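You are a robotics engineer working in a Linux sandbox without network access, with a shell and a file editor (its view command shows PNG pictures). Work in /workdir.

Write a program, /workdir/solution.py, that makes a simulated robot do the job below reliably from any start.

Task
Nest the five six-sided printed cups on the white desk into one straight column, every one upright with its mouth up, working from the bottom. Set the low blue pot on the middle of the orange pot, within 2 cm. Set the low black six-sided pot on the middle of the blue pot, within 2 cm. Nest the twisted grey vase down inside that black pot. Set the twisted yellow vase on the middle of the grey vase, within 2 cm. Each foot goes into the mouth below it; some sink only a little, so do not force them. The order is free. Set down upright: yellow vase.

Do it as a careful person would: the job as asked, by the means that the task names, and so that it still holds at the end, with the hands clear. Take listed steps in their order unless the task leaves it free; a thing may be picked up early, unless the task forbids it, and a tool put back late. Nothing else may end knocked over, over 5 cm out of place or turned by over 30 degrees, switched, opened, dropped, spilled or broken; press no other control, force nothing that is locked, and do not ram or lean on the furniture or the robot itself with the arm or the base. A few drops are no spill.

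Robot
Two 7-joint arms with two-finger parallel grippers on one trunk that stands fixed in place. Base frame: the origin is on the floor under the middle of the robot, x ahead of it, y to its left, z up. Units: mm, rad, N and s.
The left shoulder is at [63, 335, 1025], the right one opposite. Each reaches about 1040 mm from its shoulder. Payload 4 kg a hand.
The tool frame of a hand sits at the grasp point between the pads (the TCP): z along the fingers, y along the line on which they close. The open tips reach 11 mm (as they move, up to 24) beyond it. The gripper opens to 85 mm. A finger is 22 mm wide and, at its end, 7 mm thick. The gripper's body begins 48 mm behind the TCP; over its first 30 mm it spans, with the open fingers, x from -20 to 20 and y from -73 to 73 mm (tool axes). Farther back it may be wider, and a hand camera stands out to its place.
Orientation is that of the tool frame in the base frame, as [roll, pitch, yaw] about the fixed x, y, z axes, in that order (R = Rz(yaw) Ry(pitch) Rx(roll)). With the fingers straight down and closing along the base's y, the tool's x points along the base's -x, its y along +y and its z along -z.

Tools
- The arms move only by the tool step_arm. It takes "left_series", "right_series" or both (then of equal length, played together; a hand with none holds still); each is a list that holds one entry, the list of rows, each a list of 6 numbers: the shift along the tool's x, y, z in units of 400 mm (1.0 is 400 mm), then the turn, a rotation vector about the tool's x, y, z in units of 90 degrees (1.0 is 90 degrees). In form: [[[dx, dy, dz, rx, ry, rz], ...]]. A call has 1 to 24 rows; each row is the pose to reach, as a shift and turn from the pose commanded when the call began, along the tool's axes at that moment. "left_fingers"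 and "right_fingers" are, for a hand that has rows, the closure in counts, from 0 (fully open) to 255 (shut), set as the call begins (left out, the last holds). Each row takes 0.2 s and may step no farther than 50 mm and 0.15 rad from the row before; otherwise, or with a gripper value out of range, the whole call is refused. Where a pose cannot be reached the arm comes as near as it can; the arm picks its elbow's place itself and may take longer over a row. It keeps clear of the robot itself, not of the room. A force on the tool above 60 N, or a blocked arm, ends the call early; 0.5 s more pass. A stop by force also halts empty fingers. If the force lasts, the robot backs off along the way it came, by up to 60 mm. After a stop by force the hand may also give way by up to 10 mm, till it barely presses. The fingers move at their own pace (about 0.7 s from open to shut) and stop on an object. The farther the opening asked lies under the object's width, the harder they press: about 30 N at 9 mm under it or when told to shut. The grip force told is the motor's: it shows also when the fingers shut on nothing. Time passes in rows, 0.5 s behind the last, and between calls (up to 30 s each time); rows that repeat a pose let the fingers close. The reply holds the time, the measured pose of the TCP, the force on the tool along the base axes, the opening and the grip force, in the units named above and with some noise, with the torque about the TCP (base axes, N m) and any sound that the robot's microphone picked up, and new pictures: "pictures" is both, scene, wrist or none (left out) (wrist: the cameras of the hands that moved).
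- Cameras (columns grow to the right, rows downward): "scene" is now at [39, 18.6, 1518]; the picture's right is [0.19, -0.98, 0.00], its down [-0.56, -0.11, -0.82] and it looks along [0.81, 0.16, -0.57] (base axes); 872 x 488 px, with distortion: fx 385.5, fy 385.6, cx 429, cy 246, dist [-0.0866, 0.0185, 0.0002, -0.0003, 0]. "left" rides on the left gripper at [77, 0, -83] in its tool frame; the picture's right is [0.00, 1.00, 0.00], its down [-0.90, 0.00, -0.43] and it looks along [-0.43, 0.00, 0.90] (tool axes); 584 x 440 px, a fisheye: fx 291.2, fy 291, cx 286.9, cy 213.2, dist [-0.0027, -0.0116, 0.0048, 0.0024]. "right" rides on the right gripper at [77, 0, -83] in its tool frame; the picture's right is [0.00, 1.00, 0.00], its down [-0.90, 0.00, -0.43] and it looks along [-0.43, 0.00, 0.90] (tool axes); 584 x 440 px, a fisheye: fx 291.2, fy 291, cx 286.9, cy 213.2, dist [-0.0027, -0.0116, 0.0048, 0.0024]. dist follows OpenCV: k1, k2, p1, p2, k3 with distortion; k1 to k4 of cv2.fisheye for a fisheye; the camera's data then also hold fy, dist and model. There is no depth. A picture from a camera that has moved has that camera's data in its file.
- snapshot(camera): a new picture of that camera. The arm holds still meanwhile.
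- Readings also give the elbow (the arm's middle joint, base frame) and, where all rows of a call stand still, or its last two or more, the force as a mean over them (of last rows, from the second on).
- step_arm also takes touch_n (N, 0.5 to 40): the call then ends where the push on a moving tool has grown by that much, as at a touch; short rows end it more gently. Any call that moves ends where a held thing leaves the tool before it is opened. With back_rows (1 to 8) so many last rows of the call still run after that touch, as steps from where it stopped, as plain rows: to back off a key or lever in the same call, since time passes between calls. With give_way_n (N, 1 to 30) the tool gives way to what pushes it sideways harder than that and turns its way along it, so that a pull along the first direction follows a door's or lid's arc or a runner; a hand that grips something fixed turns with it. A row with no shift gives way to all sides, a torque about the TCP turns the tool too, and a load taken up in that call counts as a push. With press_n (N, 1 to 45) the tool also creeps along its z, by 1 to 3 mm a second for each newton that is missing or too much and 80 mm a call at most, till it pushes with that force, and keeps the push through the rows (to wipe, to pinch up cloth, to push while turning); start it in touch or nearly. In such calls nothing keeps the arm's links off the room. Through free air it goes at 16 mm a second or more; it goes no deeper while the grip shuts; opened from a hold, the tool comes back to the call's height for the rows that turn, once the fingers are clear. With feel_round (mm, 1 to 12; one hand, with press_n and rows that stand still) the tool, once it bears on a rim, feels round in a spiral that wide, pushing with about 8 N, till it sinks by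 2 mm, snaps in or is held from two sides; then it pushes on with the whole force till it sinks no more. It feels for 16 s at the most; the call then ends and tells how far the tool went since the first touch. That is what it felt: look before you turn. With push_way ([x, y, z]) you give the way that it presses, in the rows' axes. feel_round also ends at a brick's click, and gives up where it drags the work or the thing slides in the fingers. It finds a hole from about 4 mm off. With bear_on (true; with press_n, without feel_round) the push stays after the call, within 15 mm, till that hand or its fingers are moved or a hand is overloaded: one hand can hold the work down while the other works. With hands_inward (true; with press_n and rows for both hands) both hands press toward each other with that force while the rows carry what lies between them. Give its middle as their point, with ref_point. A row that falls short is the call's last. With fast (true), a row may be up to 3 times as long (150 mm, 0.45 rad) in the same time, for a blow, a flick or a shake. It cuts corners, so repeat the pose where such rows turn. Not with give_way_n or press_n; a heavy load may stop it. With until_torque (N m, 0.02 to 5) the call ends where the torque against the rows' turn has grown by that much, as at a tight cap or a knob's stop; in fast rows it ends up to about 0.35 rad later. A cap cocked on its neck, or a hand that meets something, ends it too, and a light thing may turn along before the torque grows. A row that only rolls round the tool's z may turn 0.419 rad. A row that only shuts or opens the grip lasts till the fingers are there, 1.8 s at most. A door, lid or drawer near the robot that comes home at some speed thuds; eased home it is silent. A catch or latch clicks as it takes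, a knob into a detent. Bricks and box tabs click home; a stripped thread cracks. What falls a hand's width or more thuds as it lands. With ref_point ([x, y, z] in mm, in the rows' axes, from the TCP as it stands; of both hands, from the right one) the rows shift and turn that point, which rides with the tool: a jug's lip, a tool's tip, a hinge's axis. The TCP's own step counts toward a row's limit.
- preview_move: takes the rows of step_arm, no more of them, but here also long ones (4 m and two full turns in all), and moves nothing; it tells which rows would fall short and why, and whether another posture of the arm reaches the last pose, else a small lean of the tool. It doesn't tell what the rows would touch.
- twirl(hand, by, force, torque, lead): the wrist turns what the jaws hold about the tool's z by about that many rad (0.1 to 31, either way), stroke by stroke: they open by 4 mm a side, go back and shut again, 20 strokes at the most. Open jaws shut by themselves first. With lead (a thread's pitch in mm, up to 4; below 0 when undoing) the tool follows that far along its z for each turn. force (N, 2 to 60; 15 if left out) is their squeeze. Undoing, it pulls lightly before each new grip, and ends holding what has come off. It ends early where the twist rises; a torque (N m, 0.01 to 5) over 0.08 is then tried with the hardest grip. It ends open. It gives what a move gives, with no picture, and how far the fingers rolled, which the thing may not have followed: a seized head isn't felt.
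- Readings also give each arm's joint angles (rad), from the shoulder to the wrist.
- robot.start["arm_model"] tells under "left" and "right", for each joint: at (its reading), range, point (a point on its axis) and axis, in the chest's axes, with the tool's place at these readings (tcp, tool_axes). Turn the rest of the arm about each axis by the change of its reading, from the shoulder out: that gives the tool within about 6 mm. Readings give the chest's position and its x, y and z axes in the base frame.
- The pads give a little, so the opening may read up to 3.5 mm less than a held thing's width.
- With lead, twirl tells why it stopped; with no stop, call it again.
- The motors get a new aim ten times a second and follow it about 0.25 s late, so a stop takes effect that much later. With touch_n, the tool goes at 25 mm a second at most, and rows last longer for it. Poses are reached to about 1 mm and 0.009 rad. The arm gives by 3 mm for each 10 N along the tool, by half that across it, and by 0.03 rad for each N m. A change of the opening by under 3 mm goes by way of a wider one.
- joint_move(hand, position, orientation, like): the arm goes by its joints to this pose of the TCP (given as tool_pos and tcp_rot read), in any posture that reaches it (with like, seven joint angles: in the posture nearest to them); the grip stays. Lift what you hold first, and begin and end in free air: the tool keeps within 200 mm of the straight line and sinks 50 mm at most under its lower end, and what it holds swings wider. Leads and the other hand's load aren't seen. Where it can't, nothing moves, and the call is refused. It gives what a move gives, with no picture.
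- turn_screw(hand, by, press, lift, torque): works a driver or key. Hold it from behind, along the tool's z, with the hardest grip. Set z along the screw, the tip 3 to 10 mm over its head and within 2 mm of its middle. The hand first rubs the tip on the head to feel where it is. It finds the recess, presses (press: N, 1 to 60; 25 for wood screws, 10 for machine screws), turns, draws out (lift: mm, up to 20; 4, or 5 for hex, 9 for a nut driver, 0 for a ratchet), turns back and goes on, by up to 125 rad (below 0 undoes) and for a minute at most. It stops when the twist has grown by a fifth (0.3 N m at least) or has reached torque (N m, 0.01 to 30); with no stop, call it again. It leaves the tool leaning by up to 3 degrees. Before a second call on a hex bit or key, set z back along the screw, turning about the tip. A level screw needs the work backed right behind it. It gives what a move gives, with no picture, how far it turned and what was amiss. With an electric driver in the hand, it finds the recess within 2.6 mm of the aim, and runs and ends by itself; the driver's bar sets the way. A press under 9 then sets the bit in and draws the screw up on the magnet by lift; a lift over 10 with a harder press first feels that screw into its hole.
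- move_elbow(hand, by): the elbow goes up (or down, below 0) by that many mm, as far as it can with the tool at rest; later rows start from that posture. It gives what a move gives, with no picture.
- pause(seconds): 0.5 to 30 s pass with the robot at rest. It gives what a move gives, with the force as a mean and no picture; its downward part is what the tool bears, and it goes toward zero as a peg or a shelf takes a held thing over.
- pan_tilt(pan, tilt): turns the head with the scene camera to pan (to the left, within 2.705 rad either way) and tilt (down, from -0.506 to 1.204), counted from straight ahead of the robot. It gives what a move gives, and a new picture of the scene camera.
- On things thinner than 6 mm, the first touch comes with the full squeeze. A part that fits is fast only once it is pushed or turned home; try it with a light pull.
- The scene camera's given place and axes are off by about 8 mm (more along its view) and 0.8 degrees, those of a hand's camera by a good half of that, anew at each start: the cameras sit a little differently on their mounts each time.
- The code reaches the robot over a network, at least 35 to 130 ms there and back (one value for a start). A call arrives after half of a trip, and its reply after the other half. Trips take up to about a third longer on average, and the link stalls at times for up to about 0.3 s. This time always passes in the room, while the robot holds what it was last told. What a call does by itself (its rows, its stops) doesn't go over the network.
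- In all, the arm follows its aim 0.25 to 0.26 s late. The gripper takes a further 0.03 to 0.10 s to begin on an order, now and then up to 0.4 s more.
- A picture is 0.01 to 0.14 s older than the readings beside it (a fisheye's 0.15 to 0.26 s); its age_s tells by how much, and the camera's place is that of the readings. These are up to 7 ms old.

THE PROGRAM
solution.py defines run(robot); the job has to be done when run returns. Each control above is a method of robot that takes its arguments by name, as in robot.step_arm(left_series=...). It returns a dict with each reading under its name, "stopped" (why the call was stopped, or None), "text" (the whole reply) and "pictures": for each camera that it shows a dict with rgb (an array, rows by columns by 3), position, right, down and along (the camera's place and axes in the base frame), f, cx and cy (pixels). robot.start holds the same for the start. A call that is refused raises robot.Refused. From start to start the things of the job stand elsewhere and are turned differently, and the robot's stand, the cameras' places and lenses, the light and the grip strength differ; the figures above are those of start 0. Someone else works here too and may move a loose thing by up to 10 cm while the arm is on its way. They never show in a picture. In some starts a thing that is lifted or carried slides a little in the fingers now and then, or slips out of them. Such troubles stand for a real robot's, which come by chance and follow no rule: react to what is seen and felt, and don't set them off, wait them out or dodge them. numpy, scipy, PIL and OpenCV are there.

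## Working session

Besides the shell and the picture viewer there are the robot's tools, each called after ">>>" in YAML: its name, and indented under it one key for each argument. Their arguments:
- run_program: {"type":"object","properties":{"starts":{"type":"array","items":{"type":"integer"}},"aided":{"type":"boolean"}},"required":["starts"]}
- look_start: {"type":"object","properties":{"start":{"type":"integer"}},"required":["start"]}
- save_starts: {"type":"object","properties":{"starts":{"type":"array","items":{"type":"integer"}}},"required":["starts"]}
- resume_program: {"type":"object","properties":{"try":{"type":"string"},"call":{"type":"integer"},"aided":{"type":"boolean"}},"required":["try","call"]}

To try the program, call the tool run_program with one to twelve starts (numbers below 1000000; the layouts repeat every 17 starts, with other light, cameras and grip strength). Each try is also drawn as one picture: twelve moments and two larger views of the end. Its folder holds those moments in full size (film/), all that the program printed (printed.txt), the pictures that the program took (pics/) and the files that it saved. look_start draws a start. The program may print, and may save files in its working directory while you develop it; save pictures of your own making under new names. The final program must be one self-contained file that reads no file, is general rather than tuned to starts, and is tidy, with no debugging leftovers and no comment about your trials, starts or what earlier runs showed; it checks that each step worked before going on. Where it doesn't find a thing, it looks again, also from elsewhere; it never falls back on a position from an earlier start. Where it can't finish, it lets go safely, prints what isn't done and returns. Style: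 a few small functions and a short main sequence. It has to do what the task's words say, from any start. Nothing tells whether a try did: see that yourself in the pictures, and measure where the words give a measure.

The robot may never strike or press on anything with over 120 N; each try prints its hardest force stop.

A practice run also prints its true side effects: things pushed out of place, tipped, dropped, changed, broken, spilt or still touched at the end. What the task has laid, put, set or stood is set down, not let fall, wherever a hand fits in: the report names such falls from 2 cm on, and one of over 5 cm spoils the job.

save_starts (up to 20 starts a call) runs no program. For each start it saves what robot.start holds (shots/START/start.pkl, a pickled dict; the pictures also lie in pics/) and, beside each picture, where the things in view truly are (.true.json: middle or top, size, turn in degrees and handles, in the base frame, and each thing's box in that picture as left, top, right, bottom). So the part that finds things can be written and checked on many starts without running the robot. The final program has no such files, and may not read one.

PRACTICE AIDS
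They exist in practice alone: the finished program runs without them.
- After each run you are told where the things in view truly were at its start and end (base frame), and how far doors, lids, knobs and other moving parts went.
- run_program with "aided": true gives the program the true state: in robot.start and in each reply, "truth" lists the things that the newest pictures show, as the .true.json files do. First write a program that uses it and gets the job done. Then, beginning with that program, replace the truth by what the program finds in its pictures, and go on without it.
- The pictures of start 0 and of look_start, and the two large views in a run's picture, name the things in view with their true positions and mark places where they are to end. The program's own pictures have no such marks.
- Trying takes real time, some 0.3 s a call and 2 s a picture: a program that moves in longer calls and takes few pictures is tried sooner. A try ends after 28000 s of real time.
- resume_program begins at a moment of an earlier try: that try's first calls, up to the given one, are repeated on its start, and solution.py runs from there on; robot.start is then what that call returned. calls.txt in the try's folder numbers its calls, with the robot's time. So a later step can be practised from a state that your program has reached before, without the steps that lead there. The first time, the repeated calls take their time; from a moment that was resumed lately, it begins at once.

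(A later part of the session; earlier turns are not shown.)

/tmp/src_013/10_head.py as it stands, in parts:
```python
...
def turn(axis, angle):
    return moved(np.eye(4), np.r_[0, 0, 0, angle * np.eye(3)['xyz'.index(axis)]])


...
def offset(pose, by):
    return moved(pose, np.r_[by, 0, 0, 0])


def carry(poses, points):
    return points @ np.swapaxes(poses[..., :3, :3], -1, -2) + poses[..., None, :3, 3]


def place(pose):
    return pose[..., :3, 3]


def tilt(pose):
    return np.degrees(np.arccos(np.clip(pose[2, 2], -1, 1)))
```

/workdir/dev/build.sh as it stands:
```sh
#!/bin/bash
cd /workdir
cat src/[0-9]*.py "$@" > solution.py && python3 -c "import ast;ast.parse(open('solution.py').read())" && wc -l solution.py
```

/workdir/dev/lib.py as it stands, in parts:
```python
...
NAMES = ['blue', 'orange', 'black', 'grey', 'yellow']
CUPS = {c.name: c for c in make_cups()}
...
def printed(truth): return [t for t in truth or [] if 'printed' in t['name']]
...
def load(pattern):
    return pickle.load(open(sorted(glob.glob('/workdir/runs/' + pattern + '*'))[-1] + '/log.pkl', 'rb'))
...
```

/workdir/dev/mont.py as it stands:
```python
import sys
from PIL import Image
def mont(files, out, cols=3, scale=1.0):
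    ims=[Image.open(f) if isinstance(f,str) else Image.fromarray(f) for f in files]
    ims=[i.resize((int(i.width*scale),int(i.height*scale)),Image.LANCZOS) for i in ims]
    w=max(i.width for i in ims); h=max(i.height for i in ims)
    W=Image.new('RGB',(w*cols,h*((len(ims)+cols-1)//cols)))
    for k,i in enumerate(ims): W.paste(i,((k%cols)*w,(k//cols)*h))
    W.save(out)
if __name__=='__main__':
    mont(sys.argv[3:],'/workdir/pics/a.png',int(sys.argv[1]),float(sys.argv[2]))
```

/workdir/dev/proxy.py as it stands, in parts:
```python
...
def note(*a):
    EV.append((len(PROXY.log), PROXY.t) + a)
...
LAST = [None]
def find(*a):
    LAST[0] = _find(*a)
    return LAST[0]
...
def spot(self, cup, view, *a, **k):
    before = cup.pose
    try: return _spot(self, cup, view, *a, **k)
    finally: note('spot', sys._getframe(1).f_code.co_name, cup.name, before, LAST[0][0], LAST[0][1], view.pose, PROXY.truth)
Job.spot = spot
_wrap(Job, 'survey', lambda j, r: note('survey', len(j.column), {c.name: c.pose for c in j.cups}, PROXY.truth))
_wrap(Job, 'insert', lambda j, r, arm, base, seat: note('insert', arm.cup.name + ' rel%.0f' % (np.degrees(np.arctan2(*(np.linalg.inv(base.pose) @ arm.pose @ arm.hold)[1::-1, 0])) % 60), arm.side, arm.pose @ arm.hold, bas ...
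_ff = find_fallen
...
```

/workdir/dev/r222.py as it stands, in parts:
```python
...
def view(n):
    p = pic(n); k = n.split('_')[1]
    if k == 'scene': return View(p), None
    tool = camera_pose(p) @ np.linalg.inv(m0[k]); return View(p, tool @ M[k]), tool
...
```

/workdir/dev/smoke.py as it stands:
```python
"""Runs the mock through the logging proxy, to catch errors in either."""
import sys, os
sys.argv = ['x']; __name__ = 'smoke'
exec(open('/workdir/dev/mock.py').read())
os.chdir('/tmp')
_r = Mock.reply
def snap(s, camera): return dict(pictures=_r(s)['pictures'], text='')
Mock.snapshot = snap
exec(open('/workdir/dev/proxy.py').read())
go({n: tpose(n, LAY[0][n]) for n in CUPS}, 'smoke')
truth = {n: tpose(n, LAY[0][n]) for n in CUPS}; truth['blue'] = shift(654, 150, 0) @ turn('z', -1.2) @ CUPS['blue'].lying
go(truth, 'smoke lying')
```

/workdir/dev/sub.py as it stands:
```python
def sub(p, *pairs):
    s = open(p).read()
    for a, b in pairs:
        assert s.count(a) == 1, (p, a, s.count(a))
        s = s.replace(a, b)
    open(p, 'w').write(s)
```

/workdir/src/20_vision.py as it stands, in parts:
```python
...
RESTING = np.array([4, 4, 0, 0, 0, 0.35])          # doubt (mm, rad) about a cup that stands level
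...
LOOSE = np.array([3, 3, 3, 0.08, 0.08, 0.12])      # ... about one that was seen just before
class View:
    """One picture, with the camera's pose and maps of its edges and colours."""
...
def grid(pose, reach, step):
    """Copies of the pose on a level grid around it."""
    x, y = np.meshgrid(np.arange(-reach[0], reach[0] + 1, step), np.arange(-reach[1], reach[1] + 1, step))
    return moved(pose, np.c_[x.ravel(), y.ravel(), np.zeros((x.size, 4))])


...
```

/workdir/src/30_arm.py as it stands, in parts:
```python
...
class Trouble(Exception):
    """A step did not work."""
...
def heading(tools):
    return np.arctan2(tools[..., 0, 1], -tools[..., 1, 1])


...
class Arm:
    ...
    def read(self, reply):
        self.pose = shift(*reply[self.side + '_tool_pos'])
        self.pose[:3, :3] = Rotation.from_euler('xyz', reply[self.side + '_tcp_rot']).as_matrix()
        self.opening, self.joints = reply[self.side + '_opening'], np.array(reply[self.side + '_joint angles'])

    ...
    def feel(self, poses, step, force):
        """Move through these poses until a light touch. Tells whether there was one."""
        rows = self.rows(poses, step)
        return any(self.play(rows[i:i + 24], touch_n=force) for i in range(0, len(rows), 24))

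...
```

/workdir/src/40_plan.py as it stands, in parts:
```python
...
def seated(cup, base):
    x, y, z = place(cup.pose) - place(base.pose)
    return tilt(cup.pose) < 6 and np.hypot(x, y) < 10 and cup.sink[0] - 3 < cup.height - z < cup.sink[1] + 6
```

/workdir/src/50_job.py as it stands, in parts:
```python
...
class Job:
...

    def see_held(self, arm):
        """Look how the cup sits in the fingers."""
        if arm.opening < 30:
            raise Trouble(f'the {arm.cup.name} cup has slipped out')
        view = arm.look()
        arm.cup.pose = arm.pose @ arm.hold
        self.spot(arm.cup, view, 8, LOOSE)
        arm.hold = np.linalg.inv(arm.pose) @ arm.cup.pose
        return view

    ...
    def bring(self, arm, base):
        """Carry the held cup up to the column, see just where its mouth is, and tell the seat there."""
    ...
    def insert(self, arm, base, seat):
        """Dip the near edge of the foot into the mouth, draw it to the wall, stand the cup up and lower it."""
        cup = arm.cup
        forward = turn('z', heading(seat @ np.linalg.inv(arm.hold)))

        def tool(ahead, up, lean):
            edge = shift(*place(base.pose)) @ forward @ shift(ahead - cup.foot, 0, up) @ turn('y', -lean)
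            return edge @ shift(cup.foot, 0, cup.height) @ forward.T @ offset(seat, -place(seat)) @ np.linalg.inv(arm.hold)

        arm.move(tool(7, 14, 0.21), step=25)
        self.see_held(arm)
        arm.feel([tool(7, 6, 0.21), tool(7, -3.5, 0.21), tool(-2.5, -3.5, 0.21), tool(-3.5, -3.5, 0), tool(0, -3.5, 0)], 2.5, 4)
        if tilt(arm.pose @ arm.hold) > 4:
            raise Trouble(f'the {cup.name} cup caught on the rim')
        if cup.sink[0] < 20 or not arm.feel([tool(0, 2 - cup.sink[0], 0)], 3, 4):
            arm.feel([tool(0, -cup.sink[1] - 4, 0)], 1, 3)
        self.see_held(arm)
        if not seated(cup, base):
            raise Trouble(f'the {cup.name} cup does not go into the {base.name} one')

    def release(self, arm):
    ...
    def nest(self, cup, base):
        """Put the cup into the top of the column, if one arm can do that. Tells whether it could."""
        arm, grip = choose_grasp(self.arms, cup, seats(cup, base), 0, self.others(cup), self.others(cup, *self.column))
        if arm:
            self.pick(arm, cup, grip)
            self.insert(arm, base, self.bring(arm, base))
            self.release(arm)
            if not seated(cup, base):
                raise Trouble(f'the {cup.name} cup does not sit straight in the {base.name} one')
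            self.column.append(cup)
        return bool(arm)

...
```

```bash
cd /workdir; for r in 013 014 015 016 017 018; do python3 dev/ev.py $r insert 2>/dev/null; done > /tmp/ins.txt; grep -c INSERT /tmp/ins.txt; grep -B3 'no touch' /tmp/ins.txt | head -30
for r in 012 013 014 015 016 017 018; do python3 dev/ev.py $r spot 2>/dev/null; done | grep -E '==| bring ' | python3 -c "
import sys,re
cur=None
for l in sys.stdin:
    if l.startswith('=='): cur=l.split()[1][-12:]; continue
    m=re.search(r'd\[(.*?)\]',l)
    if not m or max(abs(float(x)) for x in m.group(1).split())>8: print(cur,l.strip())
"; cat dev/mock.py
```

```text
75
012_start203 62 123.2 bring orange s0.62 d[32.4 18.4 -0. ] tilt0.0 err [0.1 0.6 0.3] tt0
014_start209 259 584.1 bring blue s0.65 d[ -8.3 -10.    0. ] tilt0.2 err [-0.2  0.2  0.8] tt2
"""Kinematic stand-in for the robot: checks control flow and planning only."""
exec(open('/workdir/dev/lib.py').read())
LAY = pickle.load(open('/workdir/dev/layouts.pkl','rb'))
START = pickle.load(open('/workdir/shots/0/start.pkl','rb'))
class Refused(Exception): pass
class Mock:
    Refused = Refused
    def __init__(s, truth):
        s.start, s.truth = START, truth
        s.T = {k: rpose(START, k) for k in ('left','right')}; s.open = dict(left=85., right=85.); s.held = {}
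        s.calls = 0; s.notes = []; s.worst = 0; s.tight = 99
    def reply(s, stopped=None):
        r = dict(stopped=stopped, pictures={k: dict(START['pictures'][k], side=k) for k in START['pictures']})
        for k, T in s.T.items():
            r[k+'_tool_pos'] = place(T).tolist(); r[k+'_tcp_rot'] = Rotation.from_matrix(T[:3,:3]).as_euler('xyz').tolist(); r[k+'_opening'] = s.open[k]; r[k+'_force'] = [0,0,0]; r[k+'_joint angles'] = POSTURE
        return r
    def snapshot(s, camera): return s.reply()
    def pan_tilt(s, pan, tilt): return s.reply()
    def support(s, n):
        c, P = CUPS[n], s.truth[n]
        low = carry(P, c.outline)[:, 2].min()
        for m, Q in list(s.truth.items())[::-1]:
            if m != n and np.linalg.norm((place(Q) - place(P))[:2]) < 10 and Q[2,3] < P[2,3] and tilt(P) < 2: return low - (Q[2,3] - c.sink[1] + 1)
        return low - DESK
    def step_arm(s, touch_n=None, **kw):
        s.calls += 1
        k = 'left' if 'left_series' in kw else 'right'
        rows = np.array(kw[k+'_series'][0]); assert 1 <= len(rows) <= 24 and np.isfinite(rows).all()
        f = kw.get(k+'_fingers')
        if f == 255:
            s.open[k] = 0
            for n, P in s.truth.items():
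                q = carry(np.linalg.inv(P), place(s.T[k])[None])[0]
                if np.hypot(*q[:2]) < 6 and -CUPS[n].height < q[2] < 5 and (k not in s.held or q[2] > -20):
                    s.held[k] = n, np.linalg.inv(s.T[k]) @ P; s.open[k] = 2*CUPS[n].mouth; s.notes.append(f"{k[0]}:{n[:3]} t{tilt(P):.0f} L{np.degrees(leaning(s.T[k])):.0f}")
        if f == 0:
            if k in s.held: s.notes.append(f">t{tilt(s.truth[s.held[k][0]]):.0f} L{np.degrees(leaning(s.T[k])):.0f}"); assert s.support(s.held[k][0]) < 6, s.support(s.held[k][0])
            s.open[k] = 85.; s.held.pop(k, None)
        T0 = s.T[k]
        for r in rows:
            D = np.eye(4); D[:3,3] = r[:3]*400; D[:3,:3] = Rotation.from_rotvec(r[3:]*np.pi/2).as_matrix()
            T = T0 @ D
            assert np.linalg.norm(place(T)-place(s.T[k])) <= 50 and Rotation.from_matrix(T[:3,:3] @ s.T[k][:3,:3].T).magnitude() <= 0.15
            s.T[k] = T
            st = np.linalg.norm(place(T) - 309.5*T[:3,2] - [63, 335 if k=='left' else -335, 1025]); s.worst = max(s.worst, st)
            if k in s.held:
                n, H = s.held[k]; s.truth[n] = T @ H
                if touch_n and s.support(n) < 0: return s.reply('touch')
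        return s.reply()
def fake_find(cup, poses, spread, *views):
    P = M.truth[cup.name]
    if not len(poses): return None, 0
    ok = (np.linalg.norm(place(poses) - place(P), axis=1) < 12) & (poses[:, :3, 2] @ P[:3, 2] > 0.9)
    return (P.copy(), 0.7) if ok.any() else (None, 0.0)
find = fake_find
def find_standing(cup, views): return M.truth[cup.name].copy() if tilt(M.truth[cup.name]) < 5 else None
def find_fallen(cup, middle, views): return M.truth[cup.name].copy(), 0.7 * (np.abs(M.truth[cup.name][:2, 3] - middle[:2]).max() < 200)
def fit_fingers(picture, mount): return mount, 0.9
class View:
    def __init__(s, picture, pose=None): s.pose = camera_pose(picture) if pose is None else pose
    def project(s, p): return p
    def colour(s, p, name):
        x, y = p[..., 0], p[..., 1]
        return ((x > 560) & (y < 480) & ~((x > 810) & (y < -160)) & (x < 960)).astype(float)
def go(truth, label):
    global M
    M = Mock(truth); t0 = time.time()
    import io, contextlib
    buf = io.StringIO()
    with contextlib.redirect_stdout(buf): run(M)
    label += ' ' + ';'.join(sorted(set(buf.getvalue().splitlines())))
    z = [M.truth[n] for n in CUPS]
    ok = all(np.linalg.norm((place(a)-place(b))[:2]) < 5 and a[2,3] < b[2,3] and tilt(b) < 3 for a, b in zip(z, z[1:]))
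    print(label, 'OK' if ok else 'FAIL', M.calls, f'st{M.worst:.0f} {time.time()-t0:.0f}s', ' '.join(a + b for a, b in zip(M.notes[::2], M.notes[1::2]) if ' t0 ' not in a)[:150], len(M.notes)//2)
    return ok
if __name__ == '__main__':
    rng = np.random.default_rng(1)
    for i in range(int(sys.argv[2])):
        T = LAY[i % 17]
        truth = {n: tpose(n, T[n]) for n in CUPS}
        label = str(i)
        if sys.argv[1] != 'plain':
            n = list(CUPS)[1 + i % 4]; c = CUPS[n]
            while True:
                xy = np.array(T['orange']['centre'][:2]) + rng.uniform([-170, -250], [40, 250])
                if xy[0] > 590 and all(np.linalg.norm(xy - T[m]['centre'][:2]) > 95 for m in CUPS if m != n): break
            h = rng.uniform(-np.pi, np.pi)
            truth[n] = shift(*xy, 0) @ turn('z', h) @ (c.lying if sys.argv[1] == 'lying' else c.tipped(np.pi)) @ turn('z', rng.uniform(0, 6))
            label += f' {n} {xy.round()} h{np.degrees(h):.0f}'
        go(truth, label)
```

```bash
cd /workdir; cat > dev/b1.py <<'E'
exec(open('/workdir/dev/lib.py').read())
rows = []
for f in sorted(glob.glob('/workdir/runs/01[3-8]*/log.pkl')):
    L = pickle.load(open(f, 'rb'))
    held = None
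    for e in L['ev']:
        if e[2] != 'spot': continue
        i = e[0]; fn, n, before, pose, sc, vp, truth = e[3:]
        if pose is None or not printed(truth): continue
        cup = CUPS[n]
        def err(p):
            mid = carry(p, np.array([[0, 0, -cup.height / 2]]))[0]
            t = min(printed(truth), key=lambda t: np.linalg.norm(mid - t['centre']))
            return mid - t['centre']
        if fn == 'see_held': held = err(pose)
        if fn != 'bring': continue
        pic = list(L['log'][i-1]['reply']['pictures'].values())[0]
        v = View(pic, vp)
        h = np.arctan2(*(place(pose) - place(vp))[1::-1]); R = turn('z', -h)[:3, :3]
        el = np.degrees(np.arctan2(*( (lambda d: (-d[2], np.hypot(*d[:2])))(place(pose) - place(vp)))))
        out = [R @ (err(pose) - held)]
        for spread in (np.array([4, 4, 2, 0, 0, 0.35]), np.maximum(RESTING, LOOSE)):
            p, s = find(cup, grid(before, (40, 40), 4), spread, v)
            out.append(R @ (err(p) - held))
        rows.append(np.r_[NAMES.index(n), el, np.linalg.norm(place(pose) - place(vp)), np.ravel(out)])
        print(f[-18:-8], n, f'el{el:.0f}', *[np.round(o, 1) for o in out], flush=True)
rows = np.array(rows); np.save('/tmp/b1.npy', rows)
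print('mean', rows[:, 3:].mean(0)); print('sd', rows[:, 3:].std(0)); print('max', np.abs(rows[:, 3:]).max(0))
E
timeout 560 python3 dev/b1.py | tail -110
```

```text
3_start205 orange el57 [ 0.2 -0.9  0.3] [ 0.5 -0.9 -0.2] [ 0.4 -1.  -0.1]
3_start205 blue el65 [ 0.3 -0.6 -0.7] [ 0.5 -0.6 -1.3] [ 0.5 -0.6 -1.3]
3_start206 orange el62 [-0.1 -0.1 -0.8] [ 0.1 -0.1 -1.1] [-0.  -0.  -1.1]
3_start206 blue el60 [-0.   0.4 -0.8] [ 0.4  0.4 -1.7] [ 0.3  0.4 -1.6]
3_start206 black el68 [-1.4  0.2  0.7] [-0.4  0.  -1.6] [-0.4  0.1 -1.7]
3_start207 orange el71 [0.7 0.  0.1] [0.5 0.  0.5] [0.6 0.2 0.5]
3_start207 blue el56 [ 0.6 -1.1  0. ] [ 0.6 -1.1 -0. ] [ 0.6 -1.  -0. ]
4_start208 orange el63 [ 0.6  0.6 -0.1] [0.  0.5 1. ] [0.2 0.7 0.8]
4_start208 blue el62 [ 1.2 -0.4  0.2] [ 1.3 -0.4  0.1] [ 1.2 -0.4  0.1]
4_start208 black el67 [-0.8  0.6  0.1] [-0.5  0.5 -0.6] [-0.2  0.5 -1. ]
4_start208 grey el54 [ 0.2  1.7 -0.4] [ 0.3  1.7 -0.5] [-1.1  1.3  0.8]
4_start209 orange el66 [-0.1 -0.5  0. ] [ 0.1 -0.5 -0.5] [ 0.  -0.5 -0.4]
4_start209 blue el59 [-0.2  0.6 -0.4] [-0.1  0.6 -0.5] [-0.1 -0.1 -0.6]
4_start209 black el67 [-0.6 -0.3  0.1] [-0.2 -0.4 -0.9] [-0.1 -0.3 -1.1]
4_start209 grey el66 [ 0.5  0.4 -0.5] [ 0.7  0.4 -0.9] [ 0.9  0.  -1.2]
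4_start210 orange el46 [1.1 0.5 0.8] [ 2.   0.5 -0.3] [ 2.   0.6 -0.4]
4_start210 blue el48 [-0.1  0.6  0.7] [ 0.7  0.7 -0.1] [ 1.9  0.9 -0.9]
4_start210 black el51 [ 1.5  1.6 -0.5] [ 1.2  1.7 -0.1] [ 1.4  1.6 -0.3]
4_start210 grey el53 [2.8 1.1 0.5] [2.  1.1 1.6] [3.2 0.8 0.2]
6_start211 orange el64 [ 0.4  0.1 -0.5] [ 0.3  0.  -0.4] [ 0.1  0.2 -0.2]
6_start212 orange el60 [ 1.8 -0.2 -0.1] [ 1.  -0.2  1.4] [ 1.4 -0.3  1. ]
6_start213 orange el65 [ 0.2  0.2 -0.3] [ 0.5  0.2 -1. ] [ 0.4  0.2 -0.9]
6_start214 orange el59 [ 0.2 -0.1 -0.1] [ 0.5 -0.1 -0.5] [ 0.4 -0.3 -0.4]
6_start215 orange el60 [ 0.4  0.4 -0.7] [-0.   0.3 -0. ] [-0.1  0.3  0.1]
6_start216 orange el61 [-1.4 -0.2  0.2] [ 0.1 -0.1 -2. ] [-0.5 -0.1 -1.4]
6_start217 orange el63 [-1.4  0.7  0.5] [ 0.1  0.6 -1.6] [-0.5  0.8 -1.1]
6_start218 orange el55 [ 0.1 -0.8 -0. ] [ 0.3 -0.9 -0.4] [ 0.3 -1.  -0.6]
7_start211 orange el65 [ 1.9  0.5 -0.4] [ 0.5  0.1 -0.3] [ 0.5  0.2 -0.3]
7_start211 blue el65 [ 1.4 -0.4  0.5] [ 0.3 -0.2 -0.5] [ 0.1 -0.2 -0.3]
7_start211 black el58 [-0.1  1.2 -0.1] [ 0.4  0.9 -2.8] [ 0.2  0.9 -2.6]
7_start211 grey el62 [ 0.7  0.6 -0.8] [ 0.7  0.4 -0.9] [ 0.7  0.5 -1. ]
7_start212 orange el59 [ 3.4 -2.3 -0.5] [ 0.1 -0.7  0.9] [ 0.3 -0.8  0.7]
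7_start212 blue el59 [ 1.8 -0.1 -0.1] [0.5 0.4 0.3] [0.4 0.4 0.4]
7_start212 black el68 [1.4 1.  1. ] [0.4 0.9 0.6] [0.7 0.8 0.4]
7_start212 grey el62 [ 1.6 -0.1 -0.8] [ 1.1  0.2 -0.4] [ 0.8  0.1 -0.2]
7_start213 orange el64 [ 1.7  3.8 -0.6] [ 0.6  0.2 -0.8] [ 0.3  0.2 -0.6]
7_start213 blue el63 [0.9 2.6 0.4] [ 0.7  0.1 -0.5] [ 0.6  0.2 -0.4]
7_start213 black el58 [ 1.5  2.8 -0.7] [ 0.8  1.1 -2.4] [ 0.3  1.  -1.6]
7_start213 grey el49 [ 1.3  0.7 -0.6] [0.2 0.4 0.4] [ 1.6  0.6 -0.9]
7_start214 orange el57 [ 8.5  0.7 -0.7] [ 0.9 -0.3 -0.7] [ 0.8 -0.3 -0.6]
7_start214 blue el58 [-0.9 -1.1 -0.8] [ 0.4 -0.7 -1.1] [ 0.4 -0.6 -1.1]
7_start214 black el66 [ 1.2 -1.  -0.4] [ 0.4  0.5 -1.2] [ 0.3  0.2 -1.1]
7_start214 grey el51 [ 1.4 -1.7 -0.4] [ 1.1 -0.4 -0.6] [-0.4 -0.2  0.6]
7_start215 orange el60 [ 2.9  2.6 -0.6] [ 0.7 -0.6 -0.3] [ 0.5 -0.7 -0.1]
7_start215 blue el64 [ 1.4  1.7 -0.3] [-0.1  0.1 -0.7] [-0.3 -0.  -0.5]
7_start215 black el67 [-0.4  0.6 -0.3] [-0.4  0.3 -1.8] [-0.4  0.5 -1.9]
7_start215 grey el69 [ 1.   1.  -0.5] [ 0.6  0.6 -0.2] [ 0.4  0.7 -0. ]
7_start216 orange el66 [-4.9  0.3  0. ] [-1.1  0.2 -1.4] [-1.4  0.2 -1.1]
7_start216 blue el60 [ 2.8  3.2 -0.2] [ 1.2 -0.4 -2. ] [ 0.6 -0.7 -1.5]
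7_start216 black el72 [-4.5  0.6 -0.9] [-0.9  0.3 -3.5] [-1.5  0.3 -2.8]
7_start216 grey el62 [-1.5 -0.  -0.8] [-0.1  0.3 -2.6] [ 0.   0.2 -2.8]
7_start217 orange el67 [-7.7  3.   0. ] [-0.4  0.6 -1.8] [-0.6  0.7 -1.7]
7_start217 blue el58 [ 8.5  1.8 -1.3] [ 1.3 -0.2 -1.6] [ 0.5 -0.1 -0.8]
7_start217 black el70 [-5.6  1.9  0.2] [-0.2  0.6 -3.7] [-0.9  0.7 -2.5]
7_start217 grey el70 [-3.6  0.7 -1.1] [-1.8  0.7 -3.4] [-2.1  0.7 -3.1]
7_start218 orange el54 [-0.3 -5.2 -0.1] [ 0.5 -0.3 -0.4] [ 0.5 -0.6 -0.4]
7_start218 blue el67 [-1.9 -1.6 -0.5] [ 0.9 -0.5 -1.5] [ 1.1 -0.4 -1.7]
7_start218 black el67 [ 0.6 -3.2 -0.7] [ 0.3 -0.2 -1.6] [ 0.3 -0.4 -1.5]
7_start218 grey el59 [-1.2 -0.8 -0.3] [-0.2 -0.6 -1.8] [ 0.9 -0.2 -3.7]
8_start221 orange el65 [ 3.2 -1.5 -0.2] [ 0.2  0.1 -0.2] [ 0.  -0.2 -0. ]
8_start221 blue el65 [ 2.3 -0.7 -0.1] [ 0.6  0.2 -0.4] [ 0.5  0.1 -0.4]
8_start221 black el58 [ 2.2 -1.   0. ] [ 1.3 -1.   1.4] [ 1.4 -1.1  1.3]
8_start221 grey el62 [-0.1  0.2 -0.6] [ 0.9 -1.  -2.1] [ 0.1 -0.9 -1.3]
8_start223 orange el60 [ 3.5  0.  -1.2] [ 1.  -0.6 -0.3] [ 1.  -0.8 -0.3]
8_start223 blue el58 [3.  1.2 0.5] [ 0.6  0.  -0.2] [ 0.5  0.1 -0.2]
8_start223 black el67 [-3.6  0.2  0.1] [-0.8  0.6 -1.4] [-0.7  0.5 -1.5]
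8_start223 grey el60 [-1.6  1.  -0.8] [ 0.2  0.3 -2.3] [-0.3  0.3 -1.8]
8_start226 orange el64 [4.3 2.9 0.3] [1.  0.4 0.8] [1.2 0.6 0.6]
8_start226 blue el63 [ 3.  -3.1 -0. ] [ 1.1  0.1 -1.2] [ 1.   0.3 -1.1]
8_start226 black el68 [ 2.3  0.1 -0.2] [ 1.3  0.4 -0.7] [ 1.4  0.4 -0.8]
8_start226 grey el62 [ 0.5 -0.9  0.1] [ 1.3  0.1 -1.2] [ 1.   0.5 -1. ]
8_start227 orange el42 [ 4.6 -4.   0.3] [ 1.2  0.1 -0. ] [1.2 0.1 0. ]
8_start227 blue el41 [4.4 0.8 0.7] [1.1 0.7 0.3] [1.2 0.9 0.2]
8_start227 black el48 [ 3.2 -0.1 -0.6] [ 2.3  0.1 -1.6] [ 1.9  0.1 -1.2]
8_start227 grey el45 [ 2.6  1.7 -0.1] [ 2.9  1.3 -1.9] [ 9.   0.6 -6.6]
8_start231 orange el58 [ 1.5 -0.4 -0.6] [ 0.5  0.1 -0.8] [ 0.4  0.2 -0.7]
8_start231 blue el59 [ 0.8  0.8 -0.3] [ 0.3  0.9 -1.1] [ 0.1  0.9 -0.9]
8_start231 black el67 [ 0.8 -0.   0.7] [ 0.1  0.8 -0.4] [ 0.   0.8 -0.3]
8_start231 grey el55 [ 1.6 -1.7  0.1] [ 0.3 -0.9 -0.1] [ 0.2 -0.7 -0.2]
8_start232 orange el59 [ 3.1 -1.   0.1] [ 0.4 -0.5  0.6] [ 0.5 -0.7  0.5]
8_start232 blue el58 [ 1.8 -1.1  0.2] [ 0.3 -0.7  0.2] [ 0.3 -0.7  0.1]
8_start232 black el67 [ 2.4 -0.4 -0.1] [ 0.5 -0.3 -1.7] [ 0.1 -0.5 -1.2]
8_start232 grey el58 [ 0.8 -1.2 -0.5] [ 0.4 -0.9  0.2] [ 1.1 -1.  -0.4]
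mean [ 0.8   0.12 -0.19  0.49  0.1  -0.78  0.49  0.08 -0.77]
sd [2.45 1.49 0.48 0.7  0.6  1.07 1.22 0.59 1.14]
max [8.53 5.23 1.28 2.87 1.71 3.73 8.96 1.58 6.57]
```

```bash
cd /workdir; sed -i 's/for spread in (np.array(\[4, 4, 2, 0, 0, 0.35\]), np.maximum(RESTING, LOOSE)):/for spread in (RESTING, np.array([4, 4, 0.7, 0, 0, 0.35])):/' dev/b1.py; timeout 570 python3 dev/b1.py > /tmp/b1.txt; tail -3 /tmp/b1.txt; grep -E 'el[45][0-3]|el4' /tmp/b1.txt; python3 -c "
import numpy as np
r=np.load('/tmp/b1.npy'); print(len(r)); print(np.round(r[np.abs(r[:,6:8]).max(1)>1.8],1))"
```

```text
mean [ 0.8   0.12 -0.19  0.18  0.1  -0.19  0.45  0.1  -0.71]
sd [2.45 1.49 0.48 0.97 0.6  0.48 0.72 0.6  0.92]
max [8.53 5.23 1.28 2.81 1.71 1.28 2.93 1.71 3.08]
4_start210 orange el46 [1.1 0.5 0.8] [1.1 0.5 0.8] [ 1.9  0.5 -0.2]
4_start210 blue el48 [-0.1  0.6  0.7] [-0.1  0.6  0.7] [0.5 0.6 0.1]
4_start210 black el51 [ 1.5  1.6 -0.5] [ 1.5  1.6 -0.5] [ 1.3  1.6 -0.3]
4_start210 grey el53 [2.8 1.1 0.5] [2.8 1.1 0.5] [2.9 1.1 0.4]
7_start213 grey el49 [ 1.3  0.7 -0.6] [ 1.   0.3 -0.6] [ 0.5  0.4 -0. ]
7_start214 grey el51 [ 1.4 -1.7 -0.4] [ 0.9 -0.4 -0.4] [ 1.  -0.4 -0.6]
8_start227 orange el42 [ 4.6 -4.   0.3] [1.  0.1 0.3] [1.2 0.1 0. ]
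8_start227 blue el41 [4.4 0.8 0.7] [0.8 0.7 0.7] [1.1 0.7 0.4]
8_start227 black el48 [ 3.2 -0.1 -0.6] [ 1.5  0.1 -0.6] [ 2.2  0.1 -1.4]
8_start227 grey el45 [ 2.6  1.7 -0.1] [ 1.   1.5 -0.1] [ 1.9  1.4 -1. ]
83
[[ 3.000e+00  5.310e+01  2.894e+02  2.800e+00  1.100e+00  5.000e-01
   2.800e+00  1.100e+00  5.000e-01  2.900e+00  1.100e+00  4.000e-01]
 [ 1.000e+00  6.020e+01  1.921e+02  1.800e+00 -2.000e-01 -1.000e-01
   1.800e+00 -2.000e-01 -1.000e-01  1.000e+00 -2.000e-01  1.300e+00]
 [ 1.000e+00  6.560e+01  1.919e+02 -4.900e+00  3.000e-01  0.000e+00
  -1.900e+00  2.000e-01  0.000e+00 -1.100e+00  2.000e-01 -1.400e+00]
 [ 2.000e+00  7.200e+01  2.156e+02 -4.500e+00  6.000e-01 -9.000e-01
  -2.400e+00  4.000e-01 -9.000e-01 -1.100e+00  3.000e-01 -3.100e+00]
 [ 2.000e+00  6.960e+01  2.311e+02 -5.600e+00  1.900e+00  2.000e-01
  -2.300e+00  9.000e-01  2.000e-01 -5.000e-01  6.000e-01 -3.000e+00]
 [ 3.000e+00  6.980e+01  2.501e+02 -3.600e+00  7.000e-01 -1.100e+00
  -2.600e+00  6.000e-01 -1.100e+00 -1.900e+00  7.000e-01 -3.000e+00]
 [ 2.000e+00  5.780e+01  2.349e+02  2.200e+00 -1.000e+00  0.000e+00
   2.000e+00 -1.000e+00  0.000e+00  1.400e+00 -1.000e+00  1.200e+00]]
```

```bash
cd /workdir; python3 - <<'E'
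import sys; sys.path.insert(0,'dev')
from sub import sub
import glob
p=glob.glob('src/50_job*')[0]
sub(p,
('''        """Dip the near edge of the foot into the mouth, draw it to the wall, stand the cup up and lower it."""
''','''        """Dip the foot's near edge into the mouth, draw it to the wall, right the cup, lower it. Tells whether it sits."""
'''),
('''        if tilt(arm.pose @ arm.hold) > 4:
            raise Trouble(f'the {cup.name} cup caught on the rim')
        if cup.sink[0] < 20 or not arm.feel([tool(0, 2 - cup.sink[0], 0)], 3, 4):
            arm.feel([tool(0, -cup.sink[1] - 4, 0)], 1, 3)
        self.see_held(arm)
        if not seated(cup, base):
            raise Trouble(f'the {cup.name} cup does not go into the {base.name} one')
''','''        if tilt(arm.pose @ arm.hold) > 4:                        # caught on the rim
            return False
        touched = cup.sink[0] > 20 and arm.feel([tool(0, 2 - cup.sink[0], 0)], 3, 4)
        touched = touched or arm.feel([tool(0, -cup.sink[1] - 4, 0)], 1, 3)
        self.see_held(arm)
        return touched and seated(cup, base)
'''),
('''            self.insert(arm, base, self.bring(arm, base))
''','''            if not any(self.insert(arm, base, self.bring(arm, base)) for _ in range(2)):
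                raise Trouble(f'the {cup.name} cup does not go into the {base.name} one')
'''))
sub('dev/proxy.py',
("before, LAST[0][0], LAST[0][1], view.pose", "before, None if LAST[0][0] is None else LAST[0][0].copy(), LAST[0][1], view.pose"),
("arm.cup.name + ' rel%.0f'", "arm.cup.name + ('' if r else ' FAILED') + ' rel%.0f'"),
("arm.pose @ arm.hold, base.pose, arm.cup.height", "arm.pose @ arm.hold, base.pose.copy(), arm.cup.height"))
E
cat > dev/x4.py <<'E'

# scenario: the first insertion of each cup aims at a wrong place
_bring0 = Job.bring
_SEEN = {}
def _bring(job, arm, base):
    seat = _bring0(job, arm, base)
    if arm.cup.name not in _SEEN:
        import random
        rng = random.SystemRandom()
        a, r = rng.uniform(0, 6.28), rng.choice([6, 10, 20, 40, 85])
        d = r * np.array([np.cos(a), np.sin(a), 0])
        _SEEN[arm.cup.name] = 1
        note('WRONG', arm.cup.name, d.round(), 'heading', heading(arm.pose).round(2))
        for c in job.column: c.pose = offset(c.pose, d)
        seat = offset(seat, d)
    return seat
Job.bring = _bring
E
dev/build.sh dev/proxy.py; python3 dev/smoke.py | tail -3; python3 dev/mock.py plain 4 | tail -4; dev/build.sh dev/x4.py dev/proxy.py
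```

```text
874 solution.py
smoke  OK 53 st652 0s  4
smoke lying  OK 69 st700 1s l:blu t81 L-6>t0 L75 5
0  OK 53 st652 0s  4
1  OK 53 st665 0s  4
2  OK 53 st646 0s  4
3  OK 53 st651 1s  4
891 solution.py
```

>>> run_program:
  starts: [222,233,234,235]
  aided: true

```text
start 222: the program ran to its end; ended at 282 s after 143 calls; force stops 0; side effects: none; picture: runs/019_start222/film.png
truly, at the start (base frame, mm): printed pot middle [850.0, 9.0, 817.0], turned -86.0 degrees; printed pot middle [741.0, -180.0, 817.0], turned -51.0 degrees; printed pot middle [711.0, -331.0, 817.0], turned 61.0 degrees; printed vase middle [728.0, 275.0, 829.0], turned 46.0 degrees; printed vase middle [872.0, -84.0, 843.0], turned -2.0 degrees
truly, at the end (base frame, mm): printed pot middle [741.0, -182.0, 862.0], turned -66.0 degrees; printed pot middle [741.0, -181.0, 817.0], turned -51.0 degrees; printed pot middle [740.0, -182.0, 906.0], turned 68.0 degrees; printed vase middle [740.0, -183.0, 921.0], turned 24.0 degrees; printed vase middle [740.0, -183.0, 996.0], turned 5.0 degrees
the blue cup has moved

start 233: the program ran to its end; ended at 227 s after 125 calls; force stops 0; side effects: none; picture: runs/019_start233/film.png
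truly, at the start (base frame, mm): printed pot middle [794.0, -6.0, 817.0], turned -170.0 degrees; printed pot middle [668.0, -163.0, 817.0], turned -176.0 degrees; printed pot middle [686.0, -459.0, 817.0], turned 46.0 degrees; printed vase middle [735.0, 376.0, 829.0], turned -73.0 degrees; printed vase middle [830.0, 156.0, 843.0], turned -118.0 degrees
truly, at the end (base frame, mm): printed pot middle [661.0, -167.0, 862.0], turned 172.0 degrees; printed pot middle [662.0, -166.0, 817.0], turned -173.0 degrees; printed pot middle [661.0, -168.0, 906.0], turned 67.0 degrees; printed vase middle [660.0, -168.0, 920.0], turned -127.0 degrees; printed vase middle [659.0, -169.0, 995.0], turned -139.0 degrees

start 234: the program ran to its end; ended at 205 s after 115 calls; force stops 0; side effects: none; picture: runs/019_start234/film.png
truly, at the start (base frame, mm): printed pot middle [661.0, 123.0, 817.0], turned 173.0 degrees; printed pot middle [592.0, -66.0, 817.0], turned 113.0 degrees; printed pot middle [660.0, -343.0, 817.0], turned -98.0 degrees; printed vase middle [680.0, 286.0, 829.0], turned -7.0 degrees; printed vase middle [789.0, 112.0, 843.0], turned 145.0 degrees
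truly, at the end (base frame, mm): printed pot middle [590.0, -72.0, 862.0], turned 164.0 degrees; printed pot middle [589.0, -72.0, 817.0], turned 119.0 degrees; printed pot middle [590.0, -71.0, 906.0], turned -61.0 degrees; printed vase middle [591.0, -70.0, 921.0], turned -46.0 degrees; printed vase middle [592.0, -69.0, 998.0], turned 125.0 degrees

start 235: the program ran to its end; ended at 237 s after 128 calls; force stops 0; side effects: none; picture: runs/019_start235/film.png
truly, at the start (base frame, mm): printed pot middle [874.0, 134.0, 817.0], turned 30.0 degrees; printed pot middle [701.0, 104.0, 817.0], turned 166.0 degrees; printed pot middle [703.0, -398.0, 817.0], turned 125.0 degrees; printed vase middle [743.0, 269.0, 829.0], turned 139.0 degrees; printed vase middle [888.0, 1.0, 843.0], turned 19.0 degrees
truly, at the end (base frame, mm): printed pot middle [713.0, 101.0, 862.0], turned 31.0 degrees; printed pot middle [713.0, 101.0, 817.0], turned 166.0 degrees; printed pot middle [713.0, 101.0, 906.0], turned 166.0 degrees; printed vase middle [713.0, 101.0, 921.0], turned 122.0 degrees; printed vase middle [712.0, 100.0, 999.0], turned 25.0 degrees
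```

```bash
cd /workdir; python3 dev/ev.py 019 trouble,insert,WRONG
```

```text
== /workdir/runs/019_start222 143 calls
11 31.7 trouble the blue cup has moved
26 64.0 WRONG blue [ 15. -37.   0.] heading -0.57
29 72.4 INSERT blue FAILED rel45 left sunk -1.9 off [-5.6  5.9] F[0.1, -0.6, 3.2] touch
38 89.0 INSERT blue rel44 left sunk 10.3 off [0.6 0.3] F[0.1, -0.1, 2.1] touch
57 126.1 WRONG black [-20. -34.   0.] heading 0.2
62 134.9 INSERT black FAILED rel15 right sunk 0.2 off [-2.7 -1.1] F[0.1, 0.2, 0.8] touch
71 149.2 INSERT black rel15 right sunk 9.6 off [ 0.2 -0.7] F[0.7, 0.9, -0.2] touch
89 180.1 WRONG grey [-40.   3.   0.] heading -0.52
94 189.2 INSERT grey FAILED rel15 left sunk 2.5 off [0.6 1.1] F[-1.1, 0.0, 1.0] touch
104 208.8 INSERT grey rel15 left sunk 52.8 off [-0.5 -0.5] F[0.3, 0.8, 1.4] touch
122 240.2 WRONG yellow [50. 69.  0.] heading 0.07
127 254.0 INSERT yellow FAILED rel45 right sunk 25.3 off [ 0.3 -0. ] F[-0.3, -0.2, -0.9] no touch
136 273.2 INSERT yellow rel45 right sunk 15.9 off [ 0.1 -0.2] F[0.4, 0.2, 0.3] touch
== /workdir/runs/019_start233 125 calls
19 41.7 WRONG blue [35. 19.  0.] heading -0.74
22 48.4 INSERT blue FAILED rel45 left sunk -2.2 off [-4.7  4.3] F[0.2, -0.3, 0.8] touch
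31 63.0 INSERT blue rel44 left sunk 9.1 off [0.2 0.7] F[-0.6, -0.6, -0.1] touch
49 94.4 WRONG black [ 10. -39.   0.] heading 0.23
52 99.6 INSERT black FAILED rel15 right sunk -3.4 off [-4.9 -1.6] F[-0.3, -0.6, 2.6] touch
61 113.9 INSERT black rel15 right sunk 9.6 off [ 0.5 -0.4] F[-0.4, -0.3, 0.2] touch
79 143.1 WRONG grey [-5. -3.  0.] heading -0.72
85 157.1 INSERT grey rel45 left sunk 52.2 off [-0.2 -0. ] F[0.4, -0.3, 0.6] touch
103 187.0 WRONG yellow [-20. -35.   0.] heading -0.7
108 196.5 INSERT yellow FAILED rel15 left sunk 2.1 off [ 0.4 -1.4] F[0.2, -0.9, 1.6] touch
117 213.8 INSERT yellow rel15 left sunk 18.4 off [-0.1 -0.1] F[0.6, 0.9, 0.0] touch
== /workdir/runs/019_start234 115 calls
18 36.5 WRONG blue [10.  2.  0.] heading -0.56
23 44.9 INSERT blue FAILED rel45 left sunk -0.6 off [-3.8  2.6] F[1.4, -0.7, 1.5] touch
30 56.9 INSERT blue rel45 left sunk 9.2 off [0.4 0.4] F[1.0, 0.7, 0.7] touch
49 90.4 WRONG black [-4. -4.  0.] heading 0.57
54 100.1 INSERT black FAILED rel15 right sunk 1.5 off [0.5 1.2] F[-0.7, 0.2, 1.8] touch
61 113.2 INSERT black rel15 right sunk 8.5 off [ 0.4 -0.5] F[0.4, 0.5, 0.6] touch
79 140.3 WRONG grey [-2. -6.  0.] heading -0.75
85 154.5 INSERT grey rel15 left sunk 54.3 off [ 0.5 -0. ] F[0.3, -0.5, 0.5] touch
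103 183.9 WRONG yellow [4. 4. 0.] heading -0.61
108 195.2 INSERT yellow rel45 left sunk 15.1 off [-1.2 -0.6] F[-0.2, -1.0, 0.0] touch
== /workdir/runs/019_start235 128 calls
18 40.2 WRONG blue [-36. -18.   0.] heading -0.31
23 48.5 INSERT blue FAILED rel45 left sunk -0.5 off [-7.4  2.3] F[-0.1, 0.6, 0.9] touch
32 63.6 INSERT blue rel45 left sunk 9.5 off [-0.2  0.2] F[0.5, 0.4, 1.1] touch
50 94.4 WRONG black [10. 17.  0.] heading 0.58
55 103.4 INSERT black FAILED rel15 right sunk 0.1 off [ 0.2 -0.1] F[-0.2, -0.6, 2.4] touch
64 118.3 INSERT black rel15 right sunk 10.0 off [ 0.3 -0.2] F[-0.3, 0.4, 0.9] touch
82 147.2 WRONG grey [ 9. -4.  0.] heading -0.3
88 161.1 INSERT grey rel14 left sunk 52.3 off [0.2 0. ] F[-0.2, -0.8, 0.1] touch
106 190.4 WRONG yellow [-37. -14.   0.] heading 0.45
111 199.8 INSERT yellow FAILED rel45 right sunk 1.0 off [-2.5 -0.4] F[0.1, 0.7, 1.1] touch
120 218.9 INSERT yellow rel45 right sunk 14.0 off [0.3 0. ] F[-0.1, -0.5, 0.7] touch
```

```bash
cd /workdir; dev/build.sh dev/x3.py dev/proxy.py
```

```text
903 solution.py
```

>>> run_program:
  starts: [241,242,243,244,245,246]
  aided: true

```text
start 241: the program ran to its end; ended at 371 s after 183 calls; force stops 0; side effects: none; picture: runs/020_start241/film.png
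truly, at the start (base frame, mm): printed pot middle [599.0, 346.0, 817.0], turned -62.0 degrees; printed pot middle [586.0, 5.0, 817.0], turned 20.0 degrees; printed pot middle [682.0, -278.0, 817.0], turned 144.0 degrees; printed vase middle [616.0, 213.0, 829.0], turned 32.0 degrees; printed vase middle [714.0, 59.0, 843.0], turned -102.0 degrees
truly, at the end (base frame, mm): printed pot middle [586.0, 5.0, 862.0], turned -85.0 degrees; printed pot middle [585.0, 5.0, 817.0], turned 20.0 degrees; printed pot middle [587.0, 5.0, 906.0], turned -160.0 degrees; printed vase middle [587.0, 5.0, 921.0], turned 7.0 degrees; printed vase middle [587.0, 5.0, 998.0], turned -15.0 degrees

start 242: the program ran to its end; ended at 1042 s after 441 calls; force stops 0; side effects: g printed vase tipped; g printed vase tipped; g printed vase on the floor; picture: runs/020_start242/film.png
truly, at the start (base frame, mm): printed pot middle [715.0, -10.0, 817.0], turned 169.0 degrees; printed pot middle [703.0, -113.0, 817.0], turned 80.0 degrees; printed pot middle [698.0, -285.0, 817.0], turned 35.0 degrees; printed vase middle [683.0, 328.0, 829.0], turned -69.0 degrees; printed vase middle [864.0, -103.0, 843.0], turned 80.0 degrees
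truly, at the end (base frame, mm): printed pot middle [702.0, -110.0, 862.0], turned -85.0 degrees; printed pot middle [702.0, -110.0, 817.0], turned 80.0 degrees; printed pot middle [703.0, -110.0, 906.0], turned 20.0 degrees; printed vase middle [662.0, 211.0, 28.0], turned -12.0 degrees; printed vase middle [690.0, -394.0, 817.0], turned 148.0 degrees
the right arm stopped: stopped in row 8 (right hand): the held thing left the tool; the commanded pose is now the measured one
it found no way there; nothing moved
the black cup has moved
the left arm stopped: stopped in row 8 (left hand): the held thing left the tool; the commanded pose is now the measured one
the grey cup has moved
the grey cup has moved
the hand touched something on its way down to the grey cup
the grey cup has moved
the grey cup has moved
the grey cup has moved
the grey cup is out of reach
the hand touched something on its way down to the grey cup
the grey cup is out of reach
the grey cup has moved
the grey cup has moved
the grey cup is out of reach
the grey cup has moved
the hand touched something on its way down to the grey cup
the grey cup is out of reach
the grey cup is not where it was
the grey cup is not where it was
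the grey cup is not where it was
the hand touched something on its way down to the grey cup
not done: the grey cup is not in the column
not done: the yellow cup is not in the column

start 243: the program ran to its end; ended at 459 s after 215 calls; force stops 0; side effects: none; picture: runs/020_start243/film.png
truly, at the start (base frame, mm): printed pot middle [670.0, 228.0, 817.0], turned 41.0 degrees; printed pot middle [648.0, 5.0, 817.0], turned 154.0 degrees; printed pot middle [652.0, -413.0, 817.0], turned -147.0 degrees; printed vase middle [674.0, 398.0, 829.0], turned 103.0 degrees; printed vase middle [834.0, -4.0, 843.0], turned 50.0 degrees
truly, at the end (base frame, mm): printed pot middle [651.0, 5.0, 862.0], turned 21.0 degrees; printed pot middle [651.0, 5.0, 817.0], turned 156.0 degrees; printed pot middle [651.0, 5.0, 906.0], turned -114.0 degrees; printed vase middle [651.0, 5.0, 921.0], turned 83.0 degrees; printed vase middle [651.0, 5.0, 998.0], turned 45.0 degrees

start 244: the program ran to its end; ended at 557 s after 258 calls; force stops 0; side effects: none; picture: runs/020_start244/film.png
truly, at the start (base frame, mm): printed pot middle [701.0, 135.0, 817.0], turned 79.0 degrees; printed pot middle [890.0, -13.0, 817.0], turned -77.0 degrees; printed pot middle [714.0, -262.0, 817.0], turned -140.0 degrees; printed vase middle [783.0, 277.0, 829.0], turned 35.0 degrees; printed vase middle [846.0, 105.0, 843.0], turned 52.0 degrees
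truly, at the end (base frame, mm): printed pot middle [893.0, -10.0, 862.0], turned 150.0 degrees; printed pot middle [892.0, -11.0, 817.0], turned -75.0 degrees; printed pot middle [893.0, -10.0, 906.0], turned -105.0 degrees; printed vase middle [893.0, -10.0, 921.0], turned 2.0 degrees; printed vase middle [894.0, -10.0, 997.0], turned 53.0 degrees
the right arm stopped: stopped in row 13 (right hand): the held thing left the tool; the commanded pose is now the measured one
the right arm stopped: stopped in row 14 (right hand): the held thing left the tool; the commanded pose is now the measured one

start 245: the program ran to its end; ended at 477 s after 219 calls; force stops 0; side effects: none; picture: runs/020_start245/film.png
truly, at the start (base frame, mm): printed pot middle [644.0, 29.0, 817.0], turned 12.0 degrees; printed pot middle [818.0, -24.0, 817.0], turned 45.0 degrees; printed pot middle [648.0, -313.0, 817.0], turned 176.0 degrees; printed vase middle [746.0, 298.0, 829.0], turned -176.0 degrees; printed vase middle [776.0, 152.0, 843.0], turned 10.0 degrees
truly, at the end (base frame, mm): printed pot middle [820.0, -23.0, 862.0], turned 1.0 degrees; printed pot middle [819.0, -23.0, 817.0], turned 46.0 degrees; printed pot middle [821.0, -23.0, 906.0], turned -164.0 degrees; printed vase middle [821.0, -23.0, 921.0], turned -178.0 degrees; printed vase middle [821.0, -23.0, 998.0], turned 9.0 degrees
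the grey cup is not where it was
the grey cup is not where it was
the grey cup is not where it was

start 246: the program ran to its end; ended at 384 s after 184 calls; force stops 0; side effects: none; picture: runs/020_start246/film.png
truly, at the start (base frame, mm): printed pot middle [798.0, -82.0, 817.0], turned -33.0 degrees; printed pot middle [661.0, -198.0, 817.0], turned -83.0 degrees; printed pot middle [633.0, -319.0, 817.0], turned -94.0 degrees; printed vase middle [774.0, 246.0, 829.0], turned 65.0 degrees; printed vase middle [848.0, 130.0, 843.0], turned -179.0 degrees
truly, at the end (base frame, mm): printed pot middle [662.0, -197.0, 862.0], turned -37.0 degrees; printed pot middle [662.0, -197.0, 817.0], turned -82.0 degrees; printed pot middle [663.0, -196.0, 906.0], turned -82.0 degrees; printed vase middle [663.0, -196.0, 922.0], turned -151.0 degrees; printed vase middle [663.0, -196.0, 1001.0], turned 143.0 degrees
the grey cup is not where it was
```

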